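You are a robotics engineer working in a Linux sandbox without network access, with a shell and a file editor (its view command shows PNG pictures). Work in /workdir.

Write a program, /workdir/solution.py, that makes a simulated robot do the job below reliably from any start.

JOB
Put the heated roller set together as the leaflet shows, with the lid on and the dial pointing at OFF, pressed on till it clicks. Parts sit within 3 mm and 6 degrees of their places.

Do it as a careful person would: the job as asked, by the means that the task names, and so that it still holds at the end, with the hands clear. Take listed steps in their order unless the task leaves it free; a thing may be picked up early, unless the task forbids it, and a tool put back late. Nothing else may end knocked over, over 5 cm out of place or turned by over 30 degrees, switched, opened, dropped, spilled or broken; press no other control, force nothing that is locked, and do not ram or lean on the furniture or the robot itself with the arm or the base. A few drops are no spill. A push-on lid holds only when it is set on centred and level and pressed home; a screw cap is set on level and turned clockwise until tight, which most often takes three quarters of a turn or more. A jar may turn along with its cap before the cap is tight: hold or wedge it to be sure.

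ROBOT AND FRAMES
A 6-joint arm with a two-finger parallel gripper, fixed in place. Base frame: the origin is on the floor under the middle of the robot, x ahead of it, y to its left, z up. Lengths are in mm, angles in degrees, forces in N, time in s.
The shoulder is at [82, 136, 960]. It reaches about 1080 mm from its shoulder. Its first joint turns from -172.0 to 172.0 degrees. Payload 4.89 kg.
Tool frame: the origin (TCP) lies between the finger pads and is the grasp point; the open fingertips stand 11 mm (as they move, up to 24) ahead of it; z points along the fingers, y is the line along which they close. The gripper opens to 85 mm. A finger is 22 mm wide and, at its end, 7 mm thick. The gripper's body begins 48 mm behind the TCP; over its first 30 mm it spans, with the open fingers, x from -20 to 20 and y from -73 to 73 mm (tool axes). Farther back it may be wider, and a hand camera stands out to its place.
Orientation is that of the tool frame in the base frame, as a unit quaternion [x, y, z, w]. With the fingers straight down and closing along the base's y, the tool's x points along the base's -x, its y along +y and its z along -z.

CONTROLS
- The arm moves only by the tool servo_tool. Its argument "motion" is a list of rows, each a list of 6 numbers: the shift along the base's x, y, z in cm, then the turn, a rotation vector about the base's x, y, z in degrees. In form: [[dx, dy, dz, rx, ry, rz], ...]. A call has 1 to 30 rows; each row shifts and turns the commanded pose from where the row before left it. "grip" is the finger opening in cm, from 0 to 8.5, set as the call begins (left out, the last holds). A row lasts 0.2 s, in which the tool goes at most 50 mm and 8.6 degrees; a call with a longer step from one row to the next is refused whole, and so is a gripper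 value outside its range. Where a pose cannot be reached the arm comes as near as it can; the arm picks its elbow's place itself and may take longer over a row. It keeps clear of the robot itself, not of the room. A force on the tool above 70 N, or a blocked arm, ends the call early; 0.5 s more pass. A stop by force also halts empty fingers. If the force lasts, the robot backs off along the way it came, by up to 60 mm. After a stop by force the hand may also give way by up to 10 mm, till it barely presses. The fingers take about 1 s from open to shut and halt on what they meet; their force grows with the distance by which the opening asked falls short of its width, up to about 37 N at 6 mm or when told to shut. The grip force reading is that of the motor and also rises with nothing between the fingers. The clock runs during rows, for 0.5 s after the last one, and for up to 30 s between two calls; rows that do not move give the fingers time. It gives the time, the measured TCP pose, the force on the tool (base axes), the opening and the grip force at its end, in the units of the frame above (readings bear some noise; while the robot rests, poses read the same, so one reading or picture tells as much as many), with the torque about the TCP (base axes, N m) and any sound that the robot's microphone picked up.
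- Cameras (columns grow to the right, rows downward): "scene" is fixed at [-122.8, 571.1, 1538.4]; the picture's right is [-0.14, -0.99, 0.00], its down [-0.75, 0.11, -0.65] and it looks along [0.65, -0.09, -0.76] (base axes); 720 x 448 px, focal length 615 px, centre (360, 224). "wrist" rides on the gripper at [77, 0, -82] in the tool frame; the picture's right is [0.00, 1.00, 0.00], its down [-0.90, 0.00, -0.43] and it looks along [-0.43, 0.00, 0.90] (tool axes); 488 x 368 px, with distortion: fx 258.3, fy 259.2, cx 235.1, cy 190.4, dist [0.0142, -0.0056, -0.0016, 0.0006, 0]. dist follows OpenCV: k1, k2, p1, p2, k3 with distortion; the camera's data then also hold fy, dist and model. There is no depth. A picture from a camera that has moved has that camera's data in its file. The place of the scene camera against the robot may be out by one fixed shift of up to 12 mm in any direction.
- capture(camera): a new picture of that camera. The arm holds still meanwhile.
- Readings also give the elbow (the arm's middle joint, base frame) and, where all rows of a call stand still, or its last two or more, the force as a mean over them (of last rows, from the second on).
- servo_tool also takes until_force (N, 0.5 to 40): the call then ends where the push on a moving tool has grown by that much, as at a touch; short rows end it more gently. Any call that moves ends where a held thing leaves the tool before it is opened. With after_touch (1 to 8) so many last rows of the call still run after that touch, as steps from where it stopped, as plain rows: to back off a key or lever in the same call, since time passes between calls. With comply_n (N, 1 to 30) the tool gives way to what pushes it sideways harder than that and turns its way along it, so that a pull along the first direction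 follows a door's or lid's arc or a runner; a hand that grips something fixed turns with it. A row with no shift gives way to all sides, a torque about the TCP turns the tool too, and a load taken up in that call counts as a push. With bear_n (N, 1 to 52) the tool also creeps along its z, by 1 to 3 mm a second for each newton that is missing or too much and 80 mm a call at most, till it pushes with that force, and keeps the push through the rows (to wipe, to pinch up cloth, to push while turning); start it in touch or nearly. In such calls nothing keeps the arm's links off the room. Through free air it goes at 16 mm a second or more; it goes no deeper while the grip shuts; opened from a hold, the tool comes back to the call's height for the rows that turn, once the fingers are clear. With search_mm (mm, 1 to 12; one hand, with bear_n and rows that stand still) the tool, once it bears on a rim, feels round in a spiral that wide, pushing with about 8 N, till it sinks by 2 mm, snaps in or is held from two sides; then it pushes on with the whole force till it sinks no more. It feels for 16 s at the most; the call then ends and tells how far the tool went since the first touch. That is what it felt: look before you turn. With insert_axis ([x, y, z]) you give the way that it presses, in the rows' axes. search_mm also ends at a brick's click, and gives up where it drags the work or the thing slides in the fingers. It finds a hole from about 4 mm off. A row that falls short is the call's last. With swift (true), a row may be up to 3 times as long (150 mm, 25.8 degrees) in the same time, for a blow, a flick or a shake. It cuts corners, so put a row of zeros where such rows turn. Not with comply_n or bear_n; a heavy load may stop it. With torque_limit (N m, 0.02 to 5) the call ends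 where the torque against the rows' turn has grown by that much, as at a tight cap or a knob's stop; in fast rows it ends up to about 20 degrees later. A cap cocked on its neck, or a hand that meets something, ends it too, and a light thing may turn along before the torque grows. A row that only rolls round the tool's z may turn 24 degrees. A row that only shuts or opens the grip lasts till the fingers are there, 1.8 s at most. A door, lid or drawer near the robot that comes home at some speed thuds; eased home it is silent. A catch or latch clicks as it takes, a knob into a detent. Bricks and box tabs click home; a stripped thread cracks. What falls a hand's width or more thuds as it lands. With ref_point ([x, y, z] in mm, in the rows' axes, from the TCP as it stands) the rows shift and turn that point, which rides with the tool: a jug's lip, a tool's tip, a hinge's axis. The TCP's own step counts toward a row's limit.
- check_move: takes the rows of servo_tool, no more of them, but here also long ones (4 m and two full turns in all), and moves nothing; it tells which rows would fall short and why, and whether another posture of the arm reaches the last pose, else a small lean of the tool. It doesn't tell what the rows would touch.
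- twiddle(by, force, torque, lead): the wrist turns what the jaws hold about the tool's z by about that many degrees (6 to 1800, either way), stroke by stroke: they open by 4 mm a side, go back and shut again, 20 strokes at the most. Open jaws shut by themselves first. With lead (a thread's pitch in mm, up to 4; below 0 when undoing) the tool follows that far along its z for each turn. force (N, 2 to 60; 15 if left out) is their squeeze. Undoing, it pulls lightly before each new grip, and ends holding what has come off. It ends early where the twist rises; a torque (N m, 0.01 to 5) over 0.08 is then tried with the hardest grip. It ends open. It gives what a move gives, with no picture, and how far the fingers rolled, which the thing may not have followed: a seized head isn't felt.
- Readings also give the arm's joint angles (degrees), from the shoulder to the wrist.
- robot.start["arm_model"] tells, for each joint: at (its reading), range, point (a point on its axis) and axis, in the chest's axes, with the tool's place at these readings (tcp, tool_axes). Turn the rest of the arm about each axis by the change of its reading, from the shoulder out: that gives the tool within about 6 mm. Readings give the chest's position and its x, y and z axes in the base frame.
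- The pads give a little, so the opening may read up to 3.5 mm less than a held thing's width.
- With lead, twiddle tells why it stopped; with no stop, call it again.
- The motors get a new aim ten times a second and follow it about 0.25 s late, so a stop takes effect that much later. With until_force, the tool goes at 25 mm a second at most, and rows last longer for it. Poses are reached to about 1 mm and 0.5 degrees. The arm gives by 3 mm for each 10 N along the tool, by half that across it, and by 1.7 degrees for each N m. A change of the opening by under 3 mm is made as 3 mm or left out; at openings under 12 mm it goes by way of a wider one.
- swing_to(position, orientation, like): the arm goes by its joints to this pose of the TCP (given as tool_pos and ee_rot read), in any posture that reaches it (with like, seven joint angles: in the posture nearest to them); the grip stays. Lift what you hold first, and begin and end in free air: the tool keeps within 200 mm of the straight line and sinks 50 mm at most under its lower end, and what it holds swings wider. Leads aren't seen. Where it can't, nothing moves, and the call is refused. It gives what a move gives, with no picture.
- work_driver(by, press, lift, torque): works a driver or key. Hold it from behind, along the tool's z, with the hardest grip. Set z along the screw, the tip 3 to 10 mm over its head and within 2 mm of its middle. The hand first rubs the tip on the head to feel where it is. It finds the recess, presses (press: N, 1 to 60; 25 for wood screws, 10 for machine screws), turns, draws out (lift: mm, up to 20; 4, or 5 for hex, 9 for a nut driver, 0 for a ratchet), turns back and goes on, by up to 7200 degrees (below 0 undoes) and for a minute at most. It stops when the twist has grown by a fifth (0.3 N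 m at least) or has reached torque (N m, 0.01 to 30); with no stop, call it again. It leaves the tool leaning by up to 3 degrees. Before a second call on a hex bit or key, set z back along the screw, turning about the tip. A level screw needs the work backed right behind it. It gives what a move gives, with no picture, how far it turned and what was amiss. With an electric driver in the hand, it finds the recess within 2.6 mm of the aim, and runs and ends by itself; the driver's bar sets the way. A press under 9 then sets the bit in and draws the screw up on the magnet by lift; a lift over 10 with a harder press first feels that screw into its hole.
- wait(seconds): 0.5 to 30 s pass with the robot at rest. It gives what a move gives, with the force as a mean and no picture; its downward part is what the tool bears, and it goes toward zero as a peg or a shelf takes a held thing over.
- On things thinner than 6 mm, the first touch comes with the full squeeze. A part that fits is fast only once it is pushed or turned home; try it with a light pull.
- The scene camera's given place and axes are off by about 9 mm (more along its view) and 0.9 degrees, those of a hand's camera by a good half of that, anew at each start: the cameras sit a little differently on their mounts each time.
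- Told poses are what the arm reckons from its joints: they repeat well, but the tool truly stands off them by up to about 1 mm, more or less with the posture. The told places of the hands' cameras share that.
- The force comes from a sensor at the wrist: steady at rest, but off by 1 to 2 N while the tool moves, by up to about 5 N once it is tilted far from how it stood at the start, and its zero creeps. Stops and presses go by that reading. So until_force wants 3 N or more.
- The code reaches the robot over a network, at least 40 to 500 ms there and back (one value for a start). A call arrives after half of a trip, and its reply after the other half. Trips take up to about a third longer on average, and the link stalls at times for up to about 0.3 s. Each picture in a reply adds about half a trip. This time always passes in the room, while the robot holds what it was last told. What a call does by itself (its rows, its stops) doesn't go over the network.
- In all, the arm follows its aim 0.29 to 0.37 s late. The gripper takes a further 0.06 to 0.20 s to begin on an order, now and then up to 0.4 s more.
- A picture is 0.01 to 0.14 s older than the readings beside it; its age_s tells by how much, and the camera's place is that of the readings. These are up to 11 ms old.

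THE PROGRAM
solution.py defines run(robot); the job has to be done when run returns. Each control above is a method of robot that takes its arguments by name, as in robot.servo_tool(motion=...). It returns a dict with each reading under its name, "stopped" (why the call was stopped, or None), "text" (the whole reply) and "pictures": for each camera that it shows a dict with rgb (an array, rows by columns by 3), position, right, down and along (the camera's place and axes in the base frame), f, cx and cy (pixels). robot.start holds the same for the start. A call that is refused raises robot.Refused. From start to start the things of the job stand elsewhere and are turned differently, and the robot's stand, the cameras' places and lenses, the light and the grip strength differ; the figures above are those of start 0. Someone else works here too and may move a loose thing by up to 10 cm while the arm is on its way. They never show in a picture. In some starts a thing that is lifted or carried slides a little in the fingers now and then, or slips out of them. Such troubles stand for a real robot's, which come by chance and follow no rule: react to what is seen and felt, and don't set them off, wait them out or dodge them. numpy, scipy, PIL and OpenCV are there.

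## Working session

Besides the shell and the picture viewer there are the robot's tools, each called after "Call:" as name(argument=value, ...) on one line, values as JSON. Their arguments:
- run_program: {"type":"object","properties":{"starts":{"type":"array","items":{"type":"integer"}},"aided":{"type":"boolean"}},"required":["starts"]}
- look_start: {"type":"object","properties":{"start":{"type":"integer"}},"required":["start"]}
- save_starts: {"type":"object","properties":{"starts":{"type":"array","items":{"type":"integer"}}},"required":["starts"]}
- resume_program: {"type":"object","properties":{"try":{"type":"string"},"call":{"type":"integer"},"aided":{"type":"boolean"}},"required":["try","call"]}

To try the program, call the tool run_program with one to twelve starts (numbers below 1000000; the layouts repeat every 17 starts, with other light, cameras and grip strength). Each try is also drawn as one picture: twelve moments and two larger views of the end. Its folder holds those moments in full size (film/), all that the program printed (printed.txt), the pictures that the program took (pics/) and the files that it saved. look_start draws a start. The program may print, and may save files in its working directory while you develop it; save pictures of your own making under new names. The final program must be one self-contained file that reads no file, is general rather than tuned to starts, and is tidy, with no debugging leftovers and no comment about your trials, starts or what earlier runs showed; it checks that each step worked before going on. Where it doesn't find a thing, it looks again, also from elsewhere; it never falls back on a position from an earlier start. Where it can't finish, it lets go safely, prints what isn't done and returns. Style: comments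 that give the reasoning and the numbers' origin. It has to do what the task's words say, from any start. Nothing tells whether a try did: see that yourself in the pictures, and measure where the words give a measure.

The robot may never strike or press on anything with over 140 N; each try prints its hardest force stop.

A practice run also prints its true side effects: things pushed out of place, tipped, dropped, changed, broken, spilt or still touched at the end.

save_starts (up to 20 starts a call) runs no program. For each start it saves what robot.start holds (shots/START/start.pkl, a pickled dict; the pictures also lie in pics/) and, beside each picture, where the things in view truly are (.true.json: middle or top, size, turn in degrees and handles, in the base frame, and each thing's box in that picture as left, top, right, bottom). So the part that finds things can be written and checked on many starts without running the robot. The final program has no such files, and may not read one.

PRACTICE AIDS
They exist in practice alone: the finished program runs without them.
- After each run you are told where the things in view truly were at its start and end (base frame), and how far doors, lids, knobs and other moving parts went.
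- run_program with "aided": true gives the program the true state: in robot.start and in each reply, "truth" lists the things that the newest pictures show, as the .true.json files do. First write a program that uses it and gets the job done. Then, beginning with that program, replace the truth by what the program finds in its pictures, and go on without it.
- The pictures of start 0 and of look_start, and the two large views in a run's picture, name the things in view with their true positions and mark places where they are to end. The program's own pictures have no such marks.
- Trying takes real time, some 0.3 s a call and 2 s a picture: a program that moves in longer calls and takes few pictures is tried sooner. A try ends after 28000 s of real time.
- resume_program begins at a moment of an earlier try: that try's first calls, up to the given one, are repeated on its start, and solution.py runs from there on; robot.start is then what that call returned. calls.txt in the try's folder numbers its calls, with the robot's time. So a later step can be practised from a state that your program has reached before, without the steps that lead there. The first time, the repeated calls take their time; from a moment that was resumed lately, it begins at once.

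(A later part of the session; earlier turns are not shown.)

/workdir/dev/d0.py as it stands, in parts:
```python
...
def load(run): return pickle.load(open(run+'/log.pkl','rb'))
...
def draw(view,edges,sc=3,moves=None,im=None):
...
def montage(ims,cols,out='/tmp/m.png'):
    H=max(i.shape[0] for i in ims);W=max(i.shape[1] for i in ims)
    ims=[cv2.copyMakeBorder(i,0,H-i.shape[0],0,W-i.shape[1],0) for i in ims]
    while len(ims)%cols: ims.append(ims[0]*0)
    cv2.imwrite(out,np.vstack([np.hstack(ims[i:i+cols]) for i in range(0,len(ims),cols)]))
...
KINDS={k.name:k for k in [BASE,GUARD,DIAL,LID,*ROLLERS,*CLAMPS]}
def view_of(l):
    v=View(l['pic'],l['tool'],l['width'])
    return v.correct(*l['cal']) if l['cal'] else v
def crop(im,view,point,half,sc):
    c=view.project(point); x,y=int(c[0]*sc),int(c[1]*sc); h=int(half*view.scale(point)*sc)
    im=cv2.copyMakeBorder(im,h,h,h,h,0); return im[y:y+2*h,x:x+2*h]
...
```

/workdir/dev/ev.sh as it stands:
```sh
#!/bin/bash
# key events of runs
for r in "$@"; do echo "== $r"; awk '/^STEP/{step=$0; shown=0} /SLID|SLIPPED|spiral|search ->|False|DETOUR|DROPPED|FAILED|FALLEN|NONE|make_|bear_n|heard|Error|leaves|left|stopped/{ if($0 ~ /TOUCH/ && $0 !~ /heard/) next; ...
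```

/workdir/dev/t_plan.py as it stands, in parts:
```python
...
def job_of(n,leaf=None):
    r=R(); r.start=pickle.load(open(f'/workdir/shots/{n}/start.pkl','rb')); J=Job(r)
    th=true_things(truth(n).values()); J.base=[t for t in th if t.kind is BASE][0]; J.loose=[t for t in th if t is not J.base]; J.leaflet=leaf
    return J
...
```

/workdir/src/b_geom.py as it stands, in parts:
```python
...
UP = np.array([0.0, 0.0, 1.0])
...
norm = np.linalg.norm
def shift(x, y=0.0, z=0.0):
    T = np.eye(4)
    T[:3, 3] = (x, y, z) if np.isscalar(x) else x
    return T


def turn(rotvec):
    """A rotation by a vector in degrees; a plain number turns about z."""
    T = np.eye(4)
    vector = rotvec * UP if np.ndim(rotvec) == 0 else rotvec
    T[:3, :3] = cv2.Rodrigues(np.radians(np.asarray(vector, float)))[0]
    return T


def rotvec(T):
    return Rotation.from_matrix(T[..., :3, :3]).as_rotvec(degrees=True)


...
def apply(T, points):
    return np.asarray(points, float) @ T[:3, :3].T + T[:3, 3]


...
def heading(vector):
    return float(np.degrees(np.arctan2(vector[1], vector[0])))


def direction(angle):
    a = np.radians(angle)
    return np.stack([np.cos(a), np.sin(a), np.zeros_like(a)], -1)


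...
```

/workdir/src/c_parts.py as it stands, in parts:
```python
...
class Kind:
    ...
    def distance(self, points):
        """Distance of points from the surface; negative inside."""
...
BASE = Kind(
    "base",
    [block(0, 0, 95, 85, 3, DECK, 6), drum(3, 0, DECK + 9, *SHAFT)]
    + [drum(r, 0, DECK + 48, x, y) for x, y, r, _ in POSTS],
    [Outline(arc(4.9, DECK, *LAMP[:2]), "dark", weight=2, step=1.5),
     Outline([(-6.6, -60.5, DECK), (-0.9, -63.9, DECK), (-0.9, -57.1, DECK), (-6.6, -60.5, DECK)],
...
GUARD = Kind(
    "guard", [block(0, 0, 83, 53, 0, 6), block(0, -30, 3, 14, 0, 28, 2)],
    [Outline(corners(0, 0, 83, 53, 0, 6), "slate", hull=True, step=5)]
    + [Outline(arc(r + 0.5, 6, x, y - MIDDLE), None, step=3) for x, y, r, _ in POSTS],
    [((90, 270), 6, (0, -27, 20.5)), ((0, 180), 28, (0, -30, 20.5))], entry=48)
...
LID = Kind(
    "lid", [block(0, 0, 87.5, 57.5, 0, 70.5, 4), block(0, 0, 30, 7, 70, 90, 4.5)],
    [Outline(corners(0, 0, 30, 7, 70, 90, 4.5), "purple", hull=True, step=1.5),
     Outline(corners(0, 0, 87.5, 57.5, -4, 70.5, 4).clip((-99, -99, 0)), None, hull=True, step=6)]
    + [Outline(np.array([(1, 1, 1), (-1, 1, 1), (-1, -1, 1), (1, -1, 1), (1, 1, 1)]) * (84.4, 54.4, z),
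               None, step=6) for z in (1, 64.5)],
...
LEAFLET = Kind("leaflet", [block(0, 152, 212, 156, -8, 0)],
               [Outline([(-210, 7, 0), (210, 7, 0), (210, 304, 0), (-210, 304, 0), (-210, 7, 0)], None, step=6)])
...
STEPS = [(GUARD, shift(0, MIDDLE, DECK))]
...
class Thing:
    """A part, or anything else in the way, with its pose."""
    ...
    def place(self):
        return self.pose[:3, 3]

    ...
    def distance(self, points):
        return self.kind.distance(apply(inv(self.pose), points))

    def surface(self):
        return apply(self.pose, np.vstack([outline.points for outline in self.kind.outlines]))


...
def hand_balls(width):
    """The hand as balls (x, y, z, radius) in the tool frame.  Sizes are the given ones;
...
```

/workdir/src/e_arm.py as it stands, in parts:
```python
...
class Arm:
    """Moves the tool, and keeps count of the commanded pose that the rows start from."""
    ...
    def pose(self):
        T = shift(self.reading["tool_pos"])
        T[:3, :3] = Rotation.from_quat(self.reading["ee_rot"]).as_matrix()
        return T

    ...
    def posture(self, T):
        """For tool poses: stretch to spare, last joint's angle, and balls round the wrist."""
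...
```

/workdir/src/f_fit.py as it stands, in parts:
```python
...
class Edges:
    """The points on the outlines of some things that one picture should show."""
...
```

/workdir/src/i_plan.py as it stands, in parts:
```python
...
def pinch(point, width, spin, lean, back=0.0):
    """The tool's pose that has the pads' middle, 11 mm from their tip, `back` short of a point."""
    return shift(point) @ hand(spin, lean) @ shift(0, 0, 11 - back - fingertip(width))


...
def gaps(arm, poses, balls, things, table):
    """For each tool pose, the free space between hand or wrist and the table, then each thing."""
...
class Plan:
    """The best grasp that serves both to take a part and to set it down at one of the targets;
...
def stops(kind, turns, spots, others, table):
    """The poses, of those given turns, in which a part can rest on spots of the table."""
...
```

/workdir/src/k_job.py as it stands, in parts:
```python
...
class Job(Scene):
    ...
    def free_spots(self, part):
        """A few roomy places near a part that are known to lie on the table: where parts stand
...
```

```bash
cd /workdir; cut -c1-200 runs/020_start1701/notes.txt | tail -42; W=170 dev/ev.sh runs/020_start1713 runs/020_start1714 runs/020_start1716 runs/020_start1707 runs/020_start1708; grep -h "misfit" runs/020_start1714/notes.txt | tr -d '\n'
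```

```text
  pic 0 #4 t8 look_at<survey<run lag [ 0.4  0.1 -0.1]
    find base [(0.86, '(597.6 644.4 740.0 y-49.2 t0.0)')]
  pic 1 #6 t11 look_at<scan<survey lag [ 0.4  0.2 -0.2]
  pic 2 #8 t15 look_at<scan<survey lag [-0.2  1.  -0.2]
  pic 3 #10 t18 look_at<scan<survey lag [ 0.5  0.3 -0.2]
  pic 4 #12 t21 look_at<scan<survey lag [ 0.8  0.5 -0.2]
  pic 5 #14 t25 look_at<scan<survey lag [0.4 0.  0.1]
  pic 6 #16 t28 look_at<scan<survey lag [-0.1 -0.2  0.2]
    find base [(0.92, '(596.9 638.7 739.6 y-49.1 t0.0)')]
    find large roller [(0.99, '(487.3 529.9 739.6 y95.2 t0.0)'), (0.96, '(549.3 442.9 739.6 y-160.2 t0.0)')]
    find medium roller [(0.99, '(447.9 722.9 739.6 y102.9 t0.0)')]
    find small roller [(0.96, '(744.8 366.3 739.6 y165.1 t0.0)'), (0.95, '(296.4 678.0 739.6 y120.9 t0.0)')]
    find guard [(0.99, '(567.0 890.7 739.6 y25.5 t0.0)')]
    find lid [(0.62, '(776.6 495.3 739.6 y143.3 t0.0)')]
    find dial [(0.88, '(641.1 330.6 739.6 y162.6 t0.0)')]
    find large clamp [(0.71, '(371.5 765.6 739.6 y-67.6 t0.0)'), (0.69, '(733.8 256.9 739.6 y-107.7 t0.0)')]
    find medium clamp [(0.66, '(758.8 668.1 739.6 y45.0 t0.0)')]
    find small clamp [(0.73, '(600.4 392.1 739.6 y-130.6 t0.0)'), (0.69, '(391.3 584.0 739.6 y57.3 t0.0)')]
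  pic 7 #19 t64 look_at<survey<run lag [ 0.1 -0.   0.2]
    measure base 0.95 (597.0 638.5 739.7 y-49.0 t0.0) moved [ 0.1 -0.2  0.1] 0.1 
STEP 0 guard #19 t64
    plan cost 24 w 28/48 spin 180 lean 30>30 roll 26 spare 11  cpu 0.0
  pic 8 #23 t70 take<f<move lag [-0.1  0.4  0.1]
    examine guard 0.92 (566.9 891.0 739.6 y25.6 t0.0) moved [-0.   0.3 -0. ] 0.1 
    plan cost 24 w 28/48 spin 180 lean 30>30 roll 26 spare 11  cpu 0.0
  take -> False
    plan cost 24 w 28/48 spin 180 lean 30>30 roll 26 spare 11  cpu 0.0
  pic 9 #34 t95 take<f<move lag [-0.1  0.4 -0.3]
    examine guard 0.07 (570.3 885.5 739.6 y23.7 t0.0) moved [ 3.4 -5.5 -0. ] -1.9 
    find guard [(0.88, '(637.4 894.0 739.6 y26.1 t0.0)')]
  take -> False
    plan NONE for guard (637.4 894.0 739.6 y26.1 t0.0)
  !!FAILED in make_room the hand cannot get at the guard
  make_safe -> 
    plan NONE for guard (637.4 894.0 739.6 y26.1 t0.0)
  !!FAILED in make_room the hand cannot get at the guard
  make_safe -> 
    plan NONE for guard (637.4 894.0 739.6 y26.1 t0.0)
  !!FAILED in make_room the hand cannot get at the guard
  make_safe -> 
  !!FAILED in do_step the hand cannot get at the guard
== runs/020_start1713
STEP 4 medium clamp #110 t267
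    grip SLID foot [ 1.3  0.  -1.9] rot [ 0.   1.4 -0.3] 
STEP 9 small clamp #231 t539
  take -> False
  take -> False
STEP 11 dial #301 t697
    #325 t757 [547.8, 607.9, 805.5] F [0.0, -0.4, 1.1] w 25.7  ['the tool went since the first touch: [-1.0, 0.2, -6.4]', ' 2: it sank and bears again, or is held from tw
  spiral -> 
    #340 t790 [549.4, 608.3, 818.2] F [-5.5, -6.0, 29.2] w 0.0 {} ['heard: snap']
== runs/020_start1714
STEP 2 large roller #65 t162
  take -> False
  take -> False
STEP 6 large clamp #171 t389
    #192 t456 [616.2, 670.2, 830.1] F [-1.7, -3.3, 9.0] w 39.5  ['the tool went since the first touch: [-4.1, -1.3, -0.3]']
  spiral -> 
STEP 9 small clamp #263 t598
    #284 t653 [592.6, 555.3, 830.0] F [0.3, -1.0, 1.3] w 29.6  ['the tool went since the first touch: [-2.2, -3.0, 0.1]', ' 2: it sank and bears again, or is held from tw
  spiral -> 
  seated -> False
    grip SLID foot [ 0.5 -0.5 -1.6] rot [ 0.1 -1.4  0.7] 
STEP 10 small clamp #325 t732
  seated -> False
  seated -> False
    grip SLID foot [ 0.2 -0.1 -1.6] rot [ 0.  -1.6  1.4] 
  seated -> False
STEP 11 dial #439 t963
    #462 t1021 [677.2, 570.0, 808.7] F [0.0, 0.1, 0.5] w 25.5  ['the tool went since the first touch: [-2.0, -0.8, -7.5]', ' 2: it sank and bears again, or is held from t
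  spiral -> 
    #482 t1063 [677.1, 569.3, 819.8] F [-4.8, -4.0, 20.1] w 0.0 {} ['heard: snap']
STEP 12 lid #507 t1110
    #531 t1166 [601.5, 607.5, 878.9] F [0.1, -0.2, -0.6] w 14.1  ['the tool went since the first touch: [0.1, -1.4, -5.1]', ' 2: it sank and bears again, or is held from 
  spiral -> 
== runs/020_start1716
STEP 5 large clamp #131 t259
  take -> False
  take -> False
    #155 t422 [498.5, 533.7, 781.9] F [0.2, -0.3, 0.0] w 7.2 {'grip': 0.0} [' 1: the held thing left the tool; the commanded pose is now the measured one']
  take -> False
  take -> False
STEP 11 dial #325 t802
    #348 t850 [541.6, 752.1, 807.6] F [0.2, -0.4, 2.0] w 25.6  ['the tool went since the first touch: [0.5, 1.6, -7.4]', ' 2: it sank and bears again, or is held from two
  spiral -> 
    #365 t881 [542.1, 752.5, 818.8] F [-5.7, -7.5, 38.1] w 0.0 {} ['heard: snap']
== runs/020_start1707
STEP 4 medium clamp #108 t261
    grip SLID foot [ 1.7 -0.1 -2.1] rot [-0.1  4.4  0.5] 
  put -> False
STEP 11 dial #312 t715
    grip SLID foot [0.2 0.1 0.2] rot [ 0.1  0.9 -7.4] 
    #335 t769 [430.6, 579.6, 808.2] F [-0.5, 1.1, 0.7] w 25.6  ['the tool went since the first touch: [-0.3, -1.1, -6.8]', ' 2: it sank and bears again, or is held from t
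  spiral -> 
    #349 t798 [430.0, 579.9, 818.9] F [-4.2, -4.1, 24.3] w 0.0 {} ['heard: snap']
== runs/020_start1708
STEP 11 dial #283 t628
    #306 t685 [534.4, 603.8, 806.5] F [0.4, -0.4, 0.9] w 25.5  ['the tool went since the first touch: [-0.6, 0.2, -6.6]', ' 2: it sank and bears again, or is held from tw
  spiral -> 
    #320 t713 [533.9, 603.1, 819.4] F [-3.8, -2.1, 21.5] w 0.0 {} ['heard: snap']
  misfit -> 0.26  misfit -> 0.11  misfit -> 0.11  misfit -> 0.11  misfit -> 0.21  misfit -> 0.44  misfit -> 0.72  misfit -> 0.27  misfit -> 0.45  misfit -> 0.48  misfit -> 0.67  misfit -> 0.71  misfit -> 0.76  misfit -> 1.26  misfit -> 0.07  misfit -> 0.59  misfit -> 0.27  misfit -> 0.38  misfit -> 0.98  misfit -> 0.83  misfit -> 0.91  misfit -> 0.53  misfit -> 0.43  misfit -> 0.52  misfit -> 0.84  misfit -> 0.68  misfit -> 0.87  misfit -> 0.99  misfit -> 0.52  misfit -> 0.71  misfit -> 0.79  misfit -> 0.34  misfit -> 0.72  misfit -> 0.93  misfit -> 0.77  misfit -> 0.7  misfit -> 0.68  misfit -> 0.56  misfit -> 0.56  misfit -> 0.57  misfit -> 0.86  misfit -> 0.89  misfit -> 0.72  misfit -> 1.09  misfit -> 0.29  misfit -> 0.47  misfit -> 0.6  misfit -> 0.76  misfit -> 0.38  misfit -> 0.57  misfit -> 0.18
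```

View /workdir/runs/020_start1701/film.png

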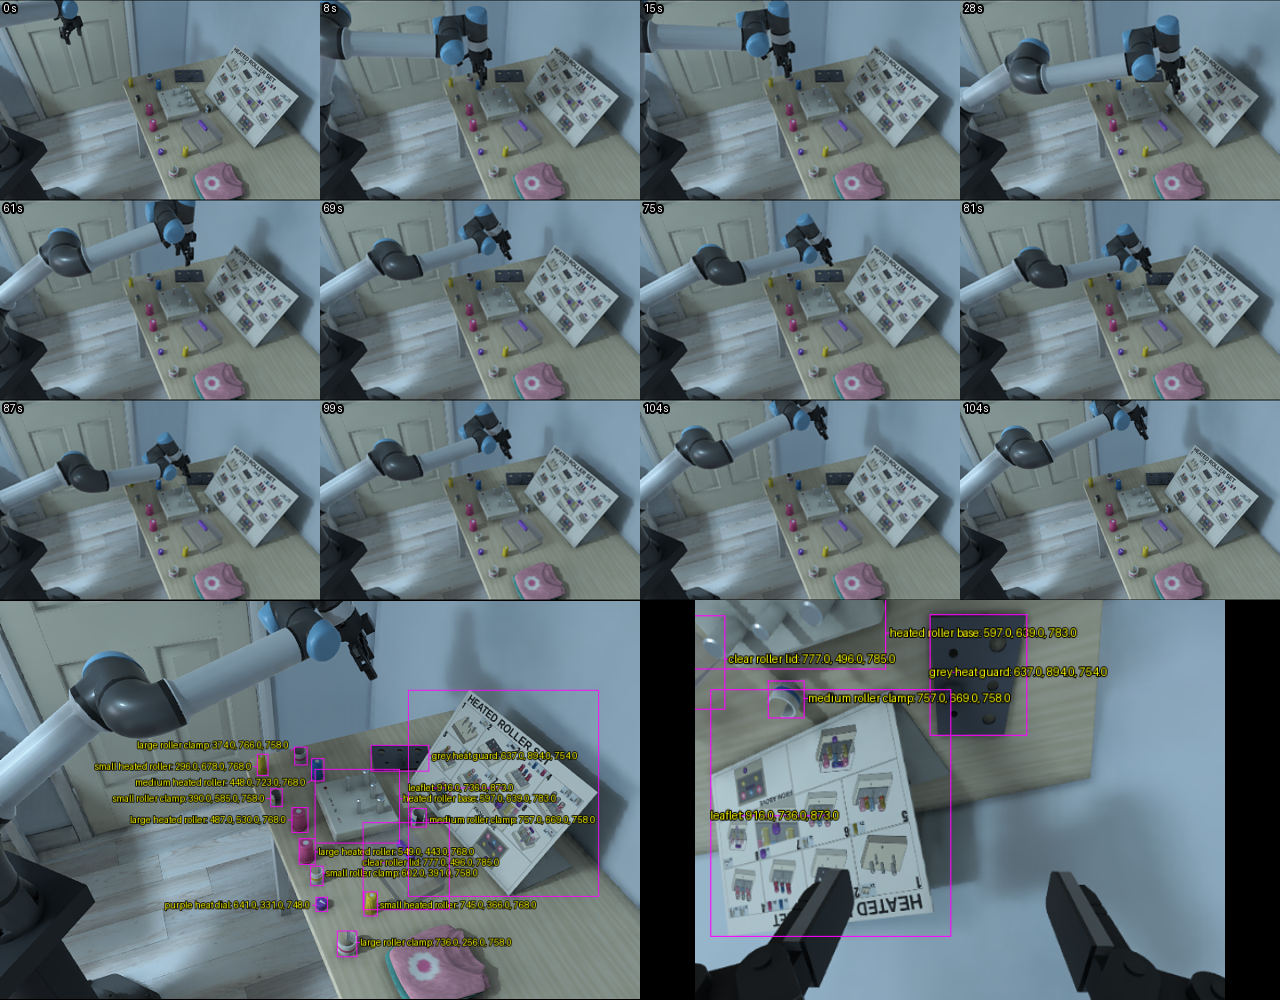

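```bash
cd /workdir; cat dev/t_plan.py; cat > /tmp/t.py <<'E'
exec(open('/workdir/dev/d0.py').read())
D=load('runs/020_start1701'); L=D['log']; l=L[-1]
class R: start=D['start']
arm=Arm(R); table=l['table']
things=[Thing(KINDS.get(n,LEAFLET),p) for n,p in l['things'] if n!='guard']
part=Thing(GUARD,shift(637.4,894,739.6)@turn(26.1))
print(arm.root,[t.kind.name for t in things])
for hold in GUARD.holds:
    for spin in hold[0]:
        for lean in range(-60,61,10):
            g=part.pose@pinch(hold[2]+11*(abs(direction(lean)).sum()-1)*UP,hold[1],spin,lean)
            sp,roll,_=arm.posture(g)
            if sp>-15:
                both=np.vstack([hand_balls(hold[1]+8),hand_balls(hold[1]+6)])
                gp=gaps(arm,g[None],both,[part]+things,table)[0]
                print(hold[1],spin,lean,'spare %.0f roll %.0f'%(sp,roll),'table %.0f self %.0f'%(gp[0],gp[1]),[(things[i].kind.name,round(x)) for i,x in enumerate(gp[2:]) if x<15])
E
python /tmp/t.py
```

```text
exec(open('/workdir/dev/d0.py').read())
class R: pass
def truth(n):
    ts={}
    for f in glob.glob(f'/workdir/shots/{n}/pics/*.true.json'):
        for t in json.load(open(f))['things']: ts[t['name'],tuple(t['centre'])]=t
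    return ts
def job_of(n,leaf=None):
    r=R(); r.start=pickle.load(open(f'/workdir/shots/{n}/start.pkl','rb')); J=Job(r)
    th=true_things(truth(n).values()); J.base=[t for t in th if t.kind is BASE][0]; J.loose=[t for t in th if t is not J.base]; J.leaflet=leaf
    return J
if __name__=='__main__':
  import os
  if not os.path.exists('/tmp/leaf.pkl'):
    leaf={}
    for run in SURV+['runs/015_start12']:
        n=int(run.split('start')[1]); vs,th,z,_=survey_of(run); l=find_leaflet(vs,[t for t in th if t.kind is BASE][0]); leaf[n]=l and l.pose
    pickle.dump(leaf,open('/tmp/leaf.pkl','wb'))
  leaf=pickle.load(open('/tmp/leaf.pkl','rb'))
  for n in range(17):
    J=job_of(n,Thing(LEAFLET,leaf[n]) if leaf.get(n) is not None else None)
    s='%2d(%d%s)'%(n,len(J.loose),'L' if J.leaflet else ''); t0=time.time()
    for kind,seat in STEPS:
        c=[t for t in J.loose if t.kind is kind]
        if not c: s+=' --'; J.fitted[Thing(kind,J.base.pose@seat)]=seat; continue
        part=c[0]
        P=J.plan(part,seat)
        if P: s+=' %s%.0f/%.0f%s'%(kind.name[-1],P.cost,180-tilt(P.grasp),'' if P.seats else 'D')
        else: s+=' '+kind.name+' NONE'
        J.loose.remove(part); J.vacated.append(part.place); J.fitted[Thing(kind,J.base.pose@seat)]=seat
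    print(s,'%.1fs'%(time.time()-t0),flush=True)
[ 59.9  -0.1 960. ] ['base', 'leaflet', 'medium roller', 'large roller', 'large roller', 'small roller', 'small roller', 'lid', 'dial', 'small clamp', 'large clamp', 'large clamp', 'small clamp', 'medium clamp']
28 0 40 spare -6 roll -159 table 10 self 3 [('base', 10)]
28 0 50 spare 4 roll -162 table 10 self 3 [('base', -26), ('medium roller', -5), ('large roller', -4)]
28 0 60 spare 3 roll -165 table 3 self 3 [('base', -35), ('medium roller', -46), ('large roller', -43), ('large clamp', -11), ('small clamp', 4)]
28 180 -60 spare 3 roll 15 table -22 self 3 [('base', -35), ('medium roller', -46), ('large roller', -43), ('large clamp', -11), ('small clamp', 4)]
28 180 -50 spare 4 roll 18 table 2 self 3 [('base', -26), ('medium roller', -5), ('large roller', -4)]
28 180 -40 spare -6 roll 21 table 10 self 3 [('base', 10)]
```

```bash
cd /workdir; cat > /tmp/t.py <<'E'
import sys; sys.argv=['x']; __name__='x'
exec(open('/workdir/dev/t_plan.py').read())
import os
for n in sorted(map(int,os.listdir('shots')),key=lambda n:(n%17,n)):
    J=job_of(n); s='%5d L%2d root %s base %s %.0f '%(n,n%17,J.arm.root[:2].round(),J.base.place[:2].round(),heading(J.base.pose[:3,0]))
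    for k in (GUARD,LID):
        for t in J.loose:
            if t.kind is k: s+=' %s %s %.0f r%.0f'%(k.name,t.place[:2].round(),heading(t.pose[:3,0]),norm((apply(t.pose,k.holds[0][2])-J.arm.root)[:2]))
    print(s, 'rmax other %.0f'%max(norm((t.place-J.arm.root)[:2]) for t in J.loose if t.kind.round))
E
python /tmp/t.py
```

```text
    0 L 0 root [60.  0.] base [547. 577.] 40  guard [434. 765.] -43 r826 lid [712. 455.] 126 r795 rmax other 757
   17 L 0 root [60.  0.] base [547. 577.] 40  guard [434. 765.] -43 r826 lid [712. 455.] 126 r795 rmax other 757
   34 L 0 root [60.  0.] base [547. 577.] 40  guard [434. 765.] -43 r826 lid [712. 455.] 126 r795 rmax other 757
    1 L 1 root [60. -0.] base [597. 639.] -49  guard [567. 892.] 26 r1011 lid [777. 496.] -37 r872 rmax other 966
   18 L 1 root [60. -0.] base [597. 639.] -49  guard [567. 892.] 26 r1011 lid [777. 496.] -37 r872 rmax other 966
   35 L 1 root [60.  0.] base [597. 639.] -49  guard [567. 891.] 26 r1010 lid [777. 496.] -37 r872 rmax other 966
   52 L 1 root [60.  0.] base [597. 639.] -49  guard [567. 891.] 26 r1010 lid [777. 496.] -37 r872 rmax other 966
 1718 L 1 root [60. -0.] base [597. 639.] -49  guard [567. 891.] 26 r1010 lid [777. 496.] -37 r872 rmax other 966
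    2 L 2 root [60.  0.] base [807. 188.] -86  guard [838. 429.] -89 r864 lid [891. -24.] -85 r831 rmax other 910
   19 L 2 root [60.  0.] base [807. 188.] -86  guard [838. 429.] -88 r864 lid [891. -24.] -84 r831 rmax other 909
    3 L 3 root [60.  0.] base [ 334. -631.] -129  guard [ 582. -531.] -131 r718 lid [ 245. -860.] -143 r880 rmax other 824
   20 L 3 root [60.  0.] base [ 334. -631.] -129  guard [ 582. -531.] -131 r718 lid [ 245. -860.] -143 r880 rmax other 824
 5001 L 3 root [60.  0.] base [ 334. -631.] -129  guard [ 582. -531.] -131 r718 lid [ 245. -860.] -143 r880 rmax other 824
    4 L 4 root [60. -0.] base [510. 655.] 28  guard [429. 886.] -49 r936 lid [684. 507.] -34 r804 rmax other 798
   21 L 4 root [60.  0.] base [510. 655.] 28  guard [429. 886.] -49 r936 lid [684. 507.] -34 r804 rmax other 798
 5002 L 4 root [60. -0.] base [510. 655.] 28  guard [429. 886.] -49 r936 lid [684. 507.] -34 r804 rmax other 798
    5 L 5 root [60.  0.] base [460. 592.] -61  guard [382. 834.] -41 r869 lid [674. 474.] -52 r776 rmax other 777
 5003 L 5 root [60.  0.] base [460. 592.] -61  guard [382. 834.] -41 r869 lid [674. 474.] -52 r776 rmax other 777
    6 L 6 root [60.  0.] base [511. 681.] 147  guard [396. 878.] 122 r962 lid [699. 519.] -35 r823 rmax other 801
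    7 L 7 root [60.  0.] base [459. 637.] -47  guard [388. 855.] 142 r942 lid [654. 542.] 63 r804 rmax other 911
    8 L 8 root [60. -0.] base [567. 659.] -50  guard [497. 879.] -46 r956 lid [787. 527.] -21 r898 rmax other 984
   25 L 8 root [60. -0.] base [567. 659.] -50  guard [497. 879.] -46 r956 lid [787. 527.] -21 r898 rmax other 985
   42 L 8 root [60.  0.] base [567. 659.] -50  guard [497. 879.] -46 r956 lid [787. 527.] -21 r898 rmax other 984
   59 L 8 root [60.  0.] base [567. 659.] -50  guard [497. 879.] -46 r956 lid [787. 527.] -21 r898 rmax other 984
 1725 L 8 root [60.  0.] base [567. 659.] -50  guard [497. 879.] -46 r956 lid [787. 527.] -21 r898 rmax other 984
    9 L 9 root [60. -0.] base [560. 670.] -138  guard [486. 879.] -44 r951 lid [791. 569.] -42 r926 rmax other 865
   10 L10 root [60.  0.] base [534. 533.] -41  guard [470. 779.] -42 r854 lid [788. 460.] -49 r861 rmax other 859
   11 L11 root [60.  0.] base [562. 649.] -44  guard [460. 846.] -45 r910 lid [779. 553.] -25 r907 rmax other 1024
   12 L12 root [60. -0.] base [536. 587.] -45  guard [440. 798.] -48 r859 lid [762. 494.] -45 r858 rmax other 878
   13 L13 root [60.  0.] base [604. 576.] -139  guard [509. 784.] 33 r891 lid [781. 460.] -46 r855 rmax other 975
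   14 L14 root [60. -0.] base [618. 597.] 48  guard [480. 750.] -60 r837 lid [821. 497.] -45 r909 rmax other 793
   15 L15 root [60.  0.] base [542. 571.] -43  guard [459. 780.] -39 r850 lid [764. 434.] -21 r827 rmax other 881
   16 L16 root [60.  0.] base [597. 718.] -141  guard [474. 882.] -107 r971 lid [761. 557.] -41 r895 rmax other 854
   33 L16 root [60. -0.] base [597. 718.] -141  guard [474. 882.] -107 r971 lid [761. 557.] -41 r896 rmax other 854
   50 L16 root [60.  0.] base [597. 718.] -141  guard [474. 882.] -107 r971 lid [761. 557.] -41 r895 rmax other 854
   67 L16 root [60.  0.] base [597. 718.] -141  guard [474. 882.] -107 r971 lid [761. 557.] -41 r895 rmax other 854
 1733 L16 root [60.  0.] base [597. 718.] -141  guard [474. 882.] -107 r971 lid [761. 557.] -41 r895 rmax other 854
```

```bash
cd /workdir; cat > dev/t_mc.py <<'E'
import sys; A=sys.argv[1:]; __name__='x'
exec(open('/workdir/dev/t_plan.py').read())
leaf=pickle.load(open('/tmp/leaf.pkl','rb')); rng=np.random.default_rng(int(A[0])); out=[]
for n in range(int(A[0]),17,2):
    J=job_of(n,Thing(LEAFLET,leaf[n]) if leaf.get(n) is not None else None)
    for step,(kind,seat) in enumerate(STEPS):
        c=[t for t in J.loose if t.kind is kind]
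        if not c: J.fitted[Thing(kind,J.base.pose@seat)]=seat; continue
        part=c[0]; home=part.pose
        for a in np.arange(0,360,45)+rng.uniform(0,45):
            part.pose=shift(rng.uniform(50,100)*direction(a))@home
            others=J.things(part); box=part.surface()
            if min(o.distance(box).min() for o in others)<2: continue
            seats=[J.base.pose@seat@turn(y) for y in np.arange(0.,360,kind.period)]
            P=Plan(J.arm,part,seats,others,J.table); how='direct'
            if not P:
                P=Plan(J.arm,part,stops(kind,[turn(y) for y in np.arange(0.,360,30)],J.free_spots(part),others,J.table),others,J.table); how='detour' if P else 'NONE'
            near=min(others,key=lambda o:o.distance(box).min())
            out.append((n,step,kind.name,how,P.cost,part.pose,near.kind.name,near.distance(box).min(),norm((part.place-J.arm.root)[:2])))
        part.pose=home
        J.loose.remove(part); J.vacated.append(part.place); J.fitted[Thing(kind,J.base.pose@seat)]=seat
pickle.dump(out,open(f'/tmp/mc{A[0]}.pkl','wb'))
E
ls /tmp/leaf.pkl; export OMP_NUM_THREADS=1 OPENBLAS_NUM_THREADS=1; time (python dev/t_mc.py 0 & python dev/t_mc.py 1; wait); cat > dev/t_mc2.py <<'E'
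import pickle,collections,numpy as np
o=pickle.load(open('/tmp/mc0.pkl','rb'))+pickle.load(open('/tmp/mc1.pkl','rb'))
for k in sorted({x[2] for x in o}):
    r=[x for x in o if x[2]==k]; print(k,len(r),dict(collections.Counter(x[3] for x in r)),'cost>45:',sum(45<x[4]<1e9 for x in r))
for x in o:
    if x[3]=='NONE': print(x[0],x[2],x[5][:2,3].round(),x[6],round(x[7]),'r',round(x[8]))
E
python dev/t_mc2.py
```

```text
/tmp/leaf.pkl
dial 133 {'direct': 133} cost>45: 0
guard 79 {'direct': 72, 'NONE': 5, 'detour': 2} cost>45: 2
large clamp 223 {'direct': 218, 'NONE': 3, 'detour': 2} cost>45: 3
large roller 196 {'direct': 196} cost>45: 0
lid 125 {'direct': 125} cost>45: 0
medium clamp 81 {'direct': 81} cost>45: 1
medium roller 105 {'direct': 105} cost>45: 0
small clamp 218 {'direct': 217, 'NONE': 1} cost>45: 1
small roller 247 {'direct': 247} cost>45: 0
6 guard [448. 945.] leaflet 22 r 1021
14 guard [417. 697.] medium roller 12 r 784
1 guard [657. 930.] base 82 r 1105
1 guard [588. 945.] base 114 r 1083
1 guard [529. 982.] large clamp 151 r 1088
11 large clamp [678. 884.] leaflet 15 r 1079
11 large clamp [643. 933.] leaflet 69 r 1100
11 large clamp [587. 942.] leaflet 113 r 1079
11 small clamp [659. 869.] leaflet 13 r 1055
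real	1m5.978s
user	1m56.048s
sys	0m2.261s
```

```bash
cd /workdir; awk '/^STEP 5/,/^STEP 6/' runs/020_start1716/notes.txt | cut -c1-170 | grep -v "measure [sdl][mia][ard][lg ][le]* *[r0N]" | head -60; echo; awk '/^STEP 10/,/^STEP 11/' runs/020_start1714/notes.txt | cut -c1-170 | grep -v inhand | head -90
```

```text
STEP 5 large clamp #131 t259
    plan cost 36 w 39/59 spin 20 lean 10>10 roll -57 spare 252  cpu 23.8
  pic 28 #135 t292 take<f<move lag [1.  1.1 0.2]
    examine large clamp 0.91 (522.9 535.3 739.9 y-110.5 t0.0) moved [0.5 0.3 0. ] -3.2 
    measure small clamp 0.86 (608.1 544.3 739.9 y-51.3 t0.0) moved [0.5 0.4 0. ] -1.4 
    measure large clamp 0.91 (437.2 582.8 739.9 y65.5 t0.0) moved [0.2 0.  0. ] -1.6 
    measure small clamp 0.91 (476.0 644.4 739.9 y63.3 t0.0) moved [ 0.7 -0.1  0. ] -0.8 
    plan cost 36 w 39/59 spin 20 lean 10>10 roll -54 spare 253  cpu 23.8
  take -> False
    plan cost 36 w 39/59 spin 20 lean 10>10 roll -54 spare 253  cpu 22.8
  pic 29 #146 t361 take<f<move lag [0.3 0.6 0.5]
    examine large clamp 0.22 (530.7 544.0 739.9 y-1.0 t0.0) moved [ 7.8  8.6 -0. ] 109.5 
    measure small clamp 0.88 (608.2 544.2 739.9 y-51.0 t0.0) moved [0.6 0.2 0. ] -1.0 
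    measure large clamp 0.9 (437.3 582.7 739.9 y65.9 t0.0) moved [ 0.3 -0.2  0. ] -1.2 
    measure small clamp 0.92 (476.2 644.0 739.9 y64.2 t0.0) moved [ 0.8 -0.4  0. ] 0.1 
    find large clamp [(0.86, '(498.4 534.7 739.9 y-118.8 t0.0)')]
  take -> False
    plan cost 35 w 39/59 spin 20 lean 10>10 roll -44 spare 274  cpu 22.4
  pic 30 #149 t387 take<f<move lag [0.4 0.7 0.7]
    examine large clamp 0.91 (498.3 534.8 739.9 y-119.6 t0.0) moved [-0.   0.1  0. ] -0.8 
    measure small clamp 0.93 (607.9 544.2 739.9 y-50.8 t0.0) moved [0.4 0.2 0. ] -0.9 
    measure large clamp 0.87 (437.4 582.6 739.9 y65.2 t0.0) moved [ 0.4 -0.2  0. ] -1.9 
    measure small clamp 0.95 (476.0 644.1 739.9 y63.4 t0.0) moved [ 0.6 -0.4  0. ] -0.7 
    plan cost 35 w 39/59 spin 20 lean 10>10 roll -43 spare 275  cpu 21.5
    #155 t422 [498.5, 533.7, 781.9] F [0.2, -0.3, 0.0] w 7.2 {'grip': 0.0} ['stopped in row 1: the held thing left the tool; the commanded pose is now the measured one']
  take -> False
    plan cost 35 w 39/59 spin 20 lean 10>10 roll -43 spare 275  cpu 21.6
  pic 31 #161 t452 take<f<move lag [0.3 0.5 0.9]
    examine large clamp 0.29 (489.7 540.1 739.9 y55.9 t0.0) moved [-8.7  5.3 -0. ] 175.5 
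    measure small clamp 0.95 (607.8 544.0 739.9 y-50.4 t0.0) moved [0.2 0.  0. ] -0.4 
    measure large clamp 0.85 (437.4 582.5 739.9 y65.6 t0.0) moved [ 0.3 -0.3  0. ] -1.5 
    measure small clamp 0.93 (476.0 643.9 739.9 y63.2 t0.0) moved [ 0.7 -0.6  0. ] -0.9 
    find large clamp [(0.9, '(477.0 537.7 739.9 y-122.5 t0.0)')]
  take -> False
    plan cost 36 w 39/59 spin 27 lean 10>10 roll -46 spare 285  cpu 21.5
  pic 32 #164 t477 take<f<move lag [0.3 0.2 0.9]
    examine large clamp 0.9 (476.8 537.7 739.9 y-121.9 t0.0) moved [-0.1  0.1  0. ] 0.7 
    measure small clamp 0.93 (607.8 544.1 739.9 y-50.7 t0.0) moved [0.2 0.1 0. ] -0.7 
    measure large clamp 0.9 (437.0 582.6 739.9 y66.2 t0.0) moved [ 0.  -0.2  0. ] -0.9 
    measure small clamp 0.87 (475.4 644.2 739.9 y65.4 t0.0) moved [ 0.  -0.3  0. ] 1.3 
    plan cost 36 w 39/59 spin 20 lean 10>10 roll -39 spare 287  cpu 21.3
  pic 33 #171 t512 close_on<take<f lag [0.6 0.2 1.5]
    measure large clamp 0.88 (476.0 537.7 739.9 y-121.2 t0.0) moved [-1.3  0.1  0. ] 0.7 
    inhand 0.90 foot [-0.2  0.   0. ] rot [ 0.  -0.3  0.1] H [ 5.9  1.2 42.1] w 38.0
  take -> True
  pic 34 #175 t520 put<f<move lag [0.2 0.3 1. ]
    inhand 0.91 foot [ 0.3  0.2 -0.3] rot [-0.4  0.  -2.3] H [ 5.9  1.2 42.1] w 38.0
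    inhand 0.92 foot [ 0.3  0.2 -0.3] rot [-0.4  0.  -2.3] H [ 5.9  1.2 42.1] w 38.0
    grip same 
    measure base 0.75 (596.6 718.4 740.2 y-140.7 t0.0) moved [ 0.5 -0.3  0.3] 0.1 
    #177 t527 [668.1, 715.2, 830.0] F [-0.9, -0.3, 0.9] w 38.0 {'until_force': 6.0} ['stopped in row 19: TOUCH']
  put -> True
  pic 35 #184 t538 look_at<look_from_front<seated lag [-0.3  0.4 -0.3]
    measure base None (596.6 718.4 740.2 y-140.7 t0.0) moved [0. 0. 0.] 0.0 
    measure large clamp 0.85 (667.1 717.1 788.2 y-137.8 t0.0) moved [-0.8  0.1  0. ] 3.0 
  misfit -> 0.49
  seated -> True
STEP 6 large clamp #184 t538

STEP 10 small clamp #325 t732
    plan cost 3 w 29/49 spin -111 lean 0>0 roll -1 spare 258  cpu 0.1
  pic 67 #329 t741 take<f<move lag [ 0.4 -0.2 -0.3]
    examine small clamp 0.88 (411.9 567.9 740.5 y-19.4 t0.0) moved [-0.3 -0.6  0. ] 1.8 
    plan cost 3 w 29/49 spin -111 lean 0>0 roll -3 spare 259  cpu 0.1
  pic 68 #336 t757 close_on<take<f lag [-0.2  0.3  1.1]
    measure small clamp 0.73 (411.8 568.0 740.5 y-19.9 t0.0) moved [ 0.1 -0.1 -0. ] -0.4 
  take -> True
  pic 69 #340 t766 put<f<move lag [0.2 0.4 0.7]
    grip same 
    measure base 0.7 (617.4 595.6 739.4 y48.2 t0.0) moved [ 0.1 -0.1 -0.3] -0.3 
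    #342 t774 [651.5, 624.0, 830.0] F [0.2, -1.4, 1.1] w 29.3 {'until_force': 6.0} ['stopped in row 19: TOUCH']
  put -> True
  pic 70 #349 t786 look_at<look_from_front<seated lag [ 0.3  0.3 -0.3]
    measure base 0.59 (616.8 595.9 739.3 y48.4 t0.0) moved [-0.5  0.3 -0.1] 0.2 
    measure small clamp 0.68 (653.2 622.9 787.3 y48.5 t0.0) moved [ 2.1 -1.   0. ] 0.4 
  misfit -> 0.84
  pic 71 #351 t789 look_at<look_from_front<seated lag [-0.1 -0.   0. ]
    measure base 0.57 (616.5 595.7 739.4 y48.2 t0.0) moved [-0.3 -0.1  0.1] -0.1 
    measure small clamp 0.69 (652.5 622.9 787.4 y48.2 t0.0) moved [-0.5  0.2  0. ] -0.2 
  misfit -> 0.68
  pic 72 #353 t793 look_at<look_from_front<seated lag [ 0.1  0.2 -0.4]
    measure base 0.59 (616.6 596.0 739.5 y48.6 t0.0) moved [0.1 0.3 0.1] 0.3 
    measure small clamp 0.75 (653.1 623.5 787.5 y49.8 t0.0) moved [0.7 0.1 0. ] 1.2 
  misfit -> 0.87
  seated -> False
    plan cost 7 w 29/49 spin -104 lean 0>0 roll -88 spare 59  cpu 0.1
  pic 73 #357 t800 take<f<move lag [ 0.3  0.  -0.1]
    measure small clamp 0.65 (653.1 622.4 787.5 y49.8 t0.0) moved [ 0.  -1.1  0. ] -0.0 
    plan cost 6 w 29/49 spin -104 lean 0>0 roll -88 spare 60  cpu 0.1
  pic 74 #364 t814 close_on<take<f lag [0.3 0.  1. ]
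    measure small clamp 0.72 (652.7 623.4 787.5 y46.6 t0.0) moved [-0.5  1.   0. ] -3.1 
  take -> True
  pic 75 #368 t821 put<f<move lag [-0.1 -0.4  0.5]
    grip same 
    measure base 0.68 (617.8 596.0 740.1 y48.4 t0.0) moved [ 1.2 -0.   0.6] -0.2 
    #370 t828 [652.3, 622.7, 841.3] F [0.7, -1.5, -0.5] w 29.6 {'until_force': 6.0} ['stopped in row 16: TOUCH']
    #372 t832 [652.8, 622.6, 828.6] F [0.7, -1.1, 0.4] w 29.6 {'until_force': 6.0} ['stopped in row 6: TOUCH']
  put -> True
  pic 76 #379 t844 look_at<look_from_front<seated lag [ 0.5 -0.6 -0.4]
    measure base 0.57 (616.7 596.0 739.6 y48.5 t0.0) moved [-1.1  0.  -0.5] 0.1 
    measure small clamp 0.67 (653.4 623.1 787.6 y48.4 t0.0) moved [ 2.2 -0.4  0. ] -0.2 
  misfit -> 0.99
  pic 77 #381 t847 look_at<look_from_front<seated lag [ 0.4 -0.4 -0.3]
    measure base 0.59 (616.6 596.1 739.2 y48.3 t0.0) moved [-0.1  0.  -0.4] -0.2 
    measure small clamp 0.62 (652.4 624.2 787.2 y47.1 t0.0) moved [-1.   1.3  0. ] -1.0 
  misfit -> 0.52
  pic 78 #383 t851 look_at<look_from_front<seated lag [ 0.3 -0.8 -0.2]
    measure base 0.59 (616.3 596.0 739.5 y48.3 t0.0) moved [-0.3 -0.1  0.2] 0.0 
    measure small clamp 0.74 (652.6 623.9 787.5 y51.2 t0.0) moved [ 0.5 -0.2  0. ] 4.1 
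  misfit -> 0.71
  seated -> False
    plan cost 7 w 29/49 spin -97 lean 0>0 roll -97 spare 59  cpu 0.1
  pic 79 #387 t858 take<f<move lag [ 0.5  0.2 -0.4]
    measure small clamp 0.7 (653.8 622.9 787.5 y51.2 t0.0) moved [ 1.2 -1.1  0. ] -0.0 
    plan cost 7 w 29/49 spin -69 lean 0>0 roll -125 spare 59  cpu 0.1
  pic 80 #394 t873 close_on<take<f lag [-0.1 -0.7  1.3]
    measure small clamp 0.67 (651.4 623.5 787.5 y49.0 t0.0) moved [-2.3  1.   0. ] -2.2 
  take -> True
  pic 81 #398 t880 put<f<move lag [-0.1 -0.2  1. ]
    grip SLID foot [ 0.2 -0.1 -1.6] rot [ 0.  -1.6  1.4] 
    measure base 0.6 (616.9 596.1 739.6 y48.4 t0.0) moved [0.7 0.1 0.1] 0.1 
    #400 t888 [652.7, 623.5, 829.3] F [0.7, -0.8, 0.0] w 29.3 {'until_force': 6.0} ['stopped in row 19: TOUCH']
  put -> True
  pic 82 #407 t900 look_at<look_from_front<seated lag [ 0.2 -0.2  0.1]
    measure base 0.6 (616.7 596.1 739.6 y48.4 t0.0) moved [-0.2 -0.  -0. ] 0.0 
    measure small clamp 0.73 (652.9 623.1 787.6 y47.4 t0.0) moved [ 1.7 -1.1  0. ] -1.0 
  misfit -> 0.79
  pic 83 #409 t903 look_at<look_from_front<seated lag [-0.4 -0.3  0. ]
    measure base 0.58 (616.8 596.1 739.5 y48.2 t0.0) moved [ 0.   0.1 -0. ] -0.2 
    measure small clamp 0.73 (651.9 624.0 787.5 y46.2 t0.0) moved [-1.1  1.   0. ] -1.1 
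  misfit -> 0.34
  pic 84 #411 t907 look_at<look_from_front<seated lag [ 0.3 -0.5 -0.1]
    measure base 0.6 (616.4 596.1 739.4 y48.3 t0.0) moved [-0.4 -0.  -0.1] 0.1 
    measure small clamp 0.73 (652.7 623.8 787.4 y48.9 t0.0) moved [ 1.3 -0.3  0. ] 2.7 
  misfit -> 0.72
  seated -> False
    plan cost 6 w 29/49 spin -111 lean 0>0 roll -80 spare 59  cpu 0.1
  pic 85 #415 t915 take<f<move lag [ 0.  -0.5 -0.1]
    measure small clamp 0.62 (652.9 622.1 787.4 y48.9 t0.0) moved [ 0.2 -1.6  0. ] -0.0 
    plan cost 6 w 29/49 spin -104 lean 0>0 roll -88 spare 60  cpu 0.1
  pic 86 #422 t928 close_on<take<f lag [ 0.1 -0.1  0.8]
    measure small clamp 0.7 (652.6 623.2 787.4 y47.4 t0.0) moved [-0.5  0.9  0. ] -1.6 
  take -> True
  pic 87 #426 t936 put<f<move lag [0.2 0.1 0.3]
    grip same 
    measure base 0.68 (617.5 595.7 740.1 y48.3 t0.0) moved [ 1.1 -0.4  0.7] 0.0 
    #428 t943 [653.1, 622.2, 828.5] F [-0.4, -1.1, 0.6] w 29.6 {'until_force': 6.0} ['stopped in row 19: TOUCH']
  put -> True
  pic 88 #435 t955 look_at<look_from_front<seated lag [ 0.7 -0.7 -0.2]
```

```bash
cd /workdir; grep -h "measure base" runs/020_start1714/notes.txt | awk '{print $3,$4,$5,$6,$7}' | tr -d '(' | awk '{printf "%s:%s,%s,%s,%s  ",$1,$2,$3,$4,$5} NR%5==0{print ""}' | head -9; cat > /tmp/t.py <<'E'
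exec(open('/workdir/dev/d0.py').read())
L=load('runs/020_start1714')['log']; ims=[]
print(L[-1]['cal'][1][:3,3],rotvec(L[-1]['cal'][1]),L[-1]['table'])
for i in (7,70):
    v=view_of(L[i]); th=[Thing(KINDS.get(n,LEAFLET),p) for n,p in L[i+1]['things']]
    on=[t for t in th if t.kind is BASE or (t.place[2]>770 and t.kind is not LEAFLET)]
    ims.append(crop(draw(v,[Edges(v,on)],4),v,on[0].middle+20*UP,120,4))
ims=[cv2.resize(i,(800,800),interpolation=cv2.INTER_AREA) for i in ims]
montage(ims,2)
E
python /tmp/t.py
```

```text
0.94:618.9,596.5,740.6,y48.1  0.99:619.4,596.9,739.8,y48.1  0.93:619.5,597.6,739.7,y48.0  0.87:618.9,596.6,740.4,y48.1  0.93:619.3,596.6,740.3,y48.1  
0.91:619.2,596.3,740.1,y48.1  0.93:619.2,596.4,740.4,y48.3  0.93:619.1,596.6,740.4,y48.2  0.94:619.0,596.6,740.4,y48.1  0.92:619.2,597.2,740.5,y48.3  
0.8:619.3,597.2,740.7,y48.3  0.81:619.0,596.8,740.5,y48.1  0.68:619.0,597.2,740.4,y48.3  0.79:619.5,597.0,740.0,y48.0  0.56:617.5,595.8,739.1,y48.6  
0.61:617.8,596.1,739.0,y49.1  0.57:618.2,596.6,740.1,y48.9  0.66:617.9,596.2,739.6,y49.0  0.56:618.0,597.2,739.8,y49.7  0.58:617.7,596.9,740.1,y49.5  
0.6:617.1,597.1,739.9,y49.1  0.52:616.9,596.2,739.8,y48.0  0.6:616.7,596.4,739.5,y48.1  0.54:617.8,595.9,739.5,y48.9  0.56:616.8,595.1,742.2,y48.6  
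0.62:616.7,594.5,741.7,y48.4  0.59:617.5,594.9,740.5,y48.5  0.63:617.7,594.8,740.8,y48.5  0.72:618.0,595.1,740.7,y48.6  0.62:617.5,595.7,739.8,y48.6  
0.66:617.5,595.0,740.3,y48.4  0.66:617.4,595.5,739.8,y48.5  0.78:617.9,594.5,740.8,y48.3  0.63:617.7,595.7,739.9,y48.6  0.66:617.6,594.9,740.0,y48.4  
0.68:617.3,595.7,739.7,y48.5  0.7:617.4,595.6,739.4,y48.2  0.59:616.8,595.9,739.3,y48.4  0.57:616.5,595.7,739.4,y48.2  0.59:616.6,596.0,739.5,y48.6  
0.68:617.8,596.0,740.1,y48.4  0.57:616.7,596.0,739.6,y48.5  0.59:616.6,596.1,739.2,y48.3  0.59:616.3,596.0,739.5,y48.3  0.6:616.9,596.1,739.6,y48.4  
[-2.44 -0.94  4.29] [-0.08  0.46  0.12] 740.5423542319754
```

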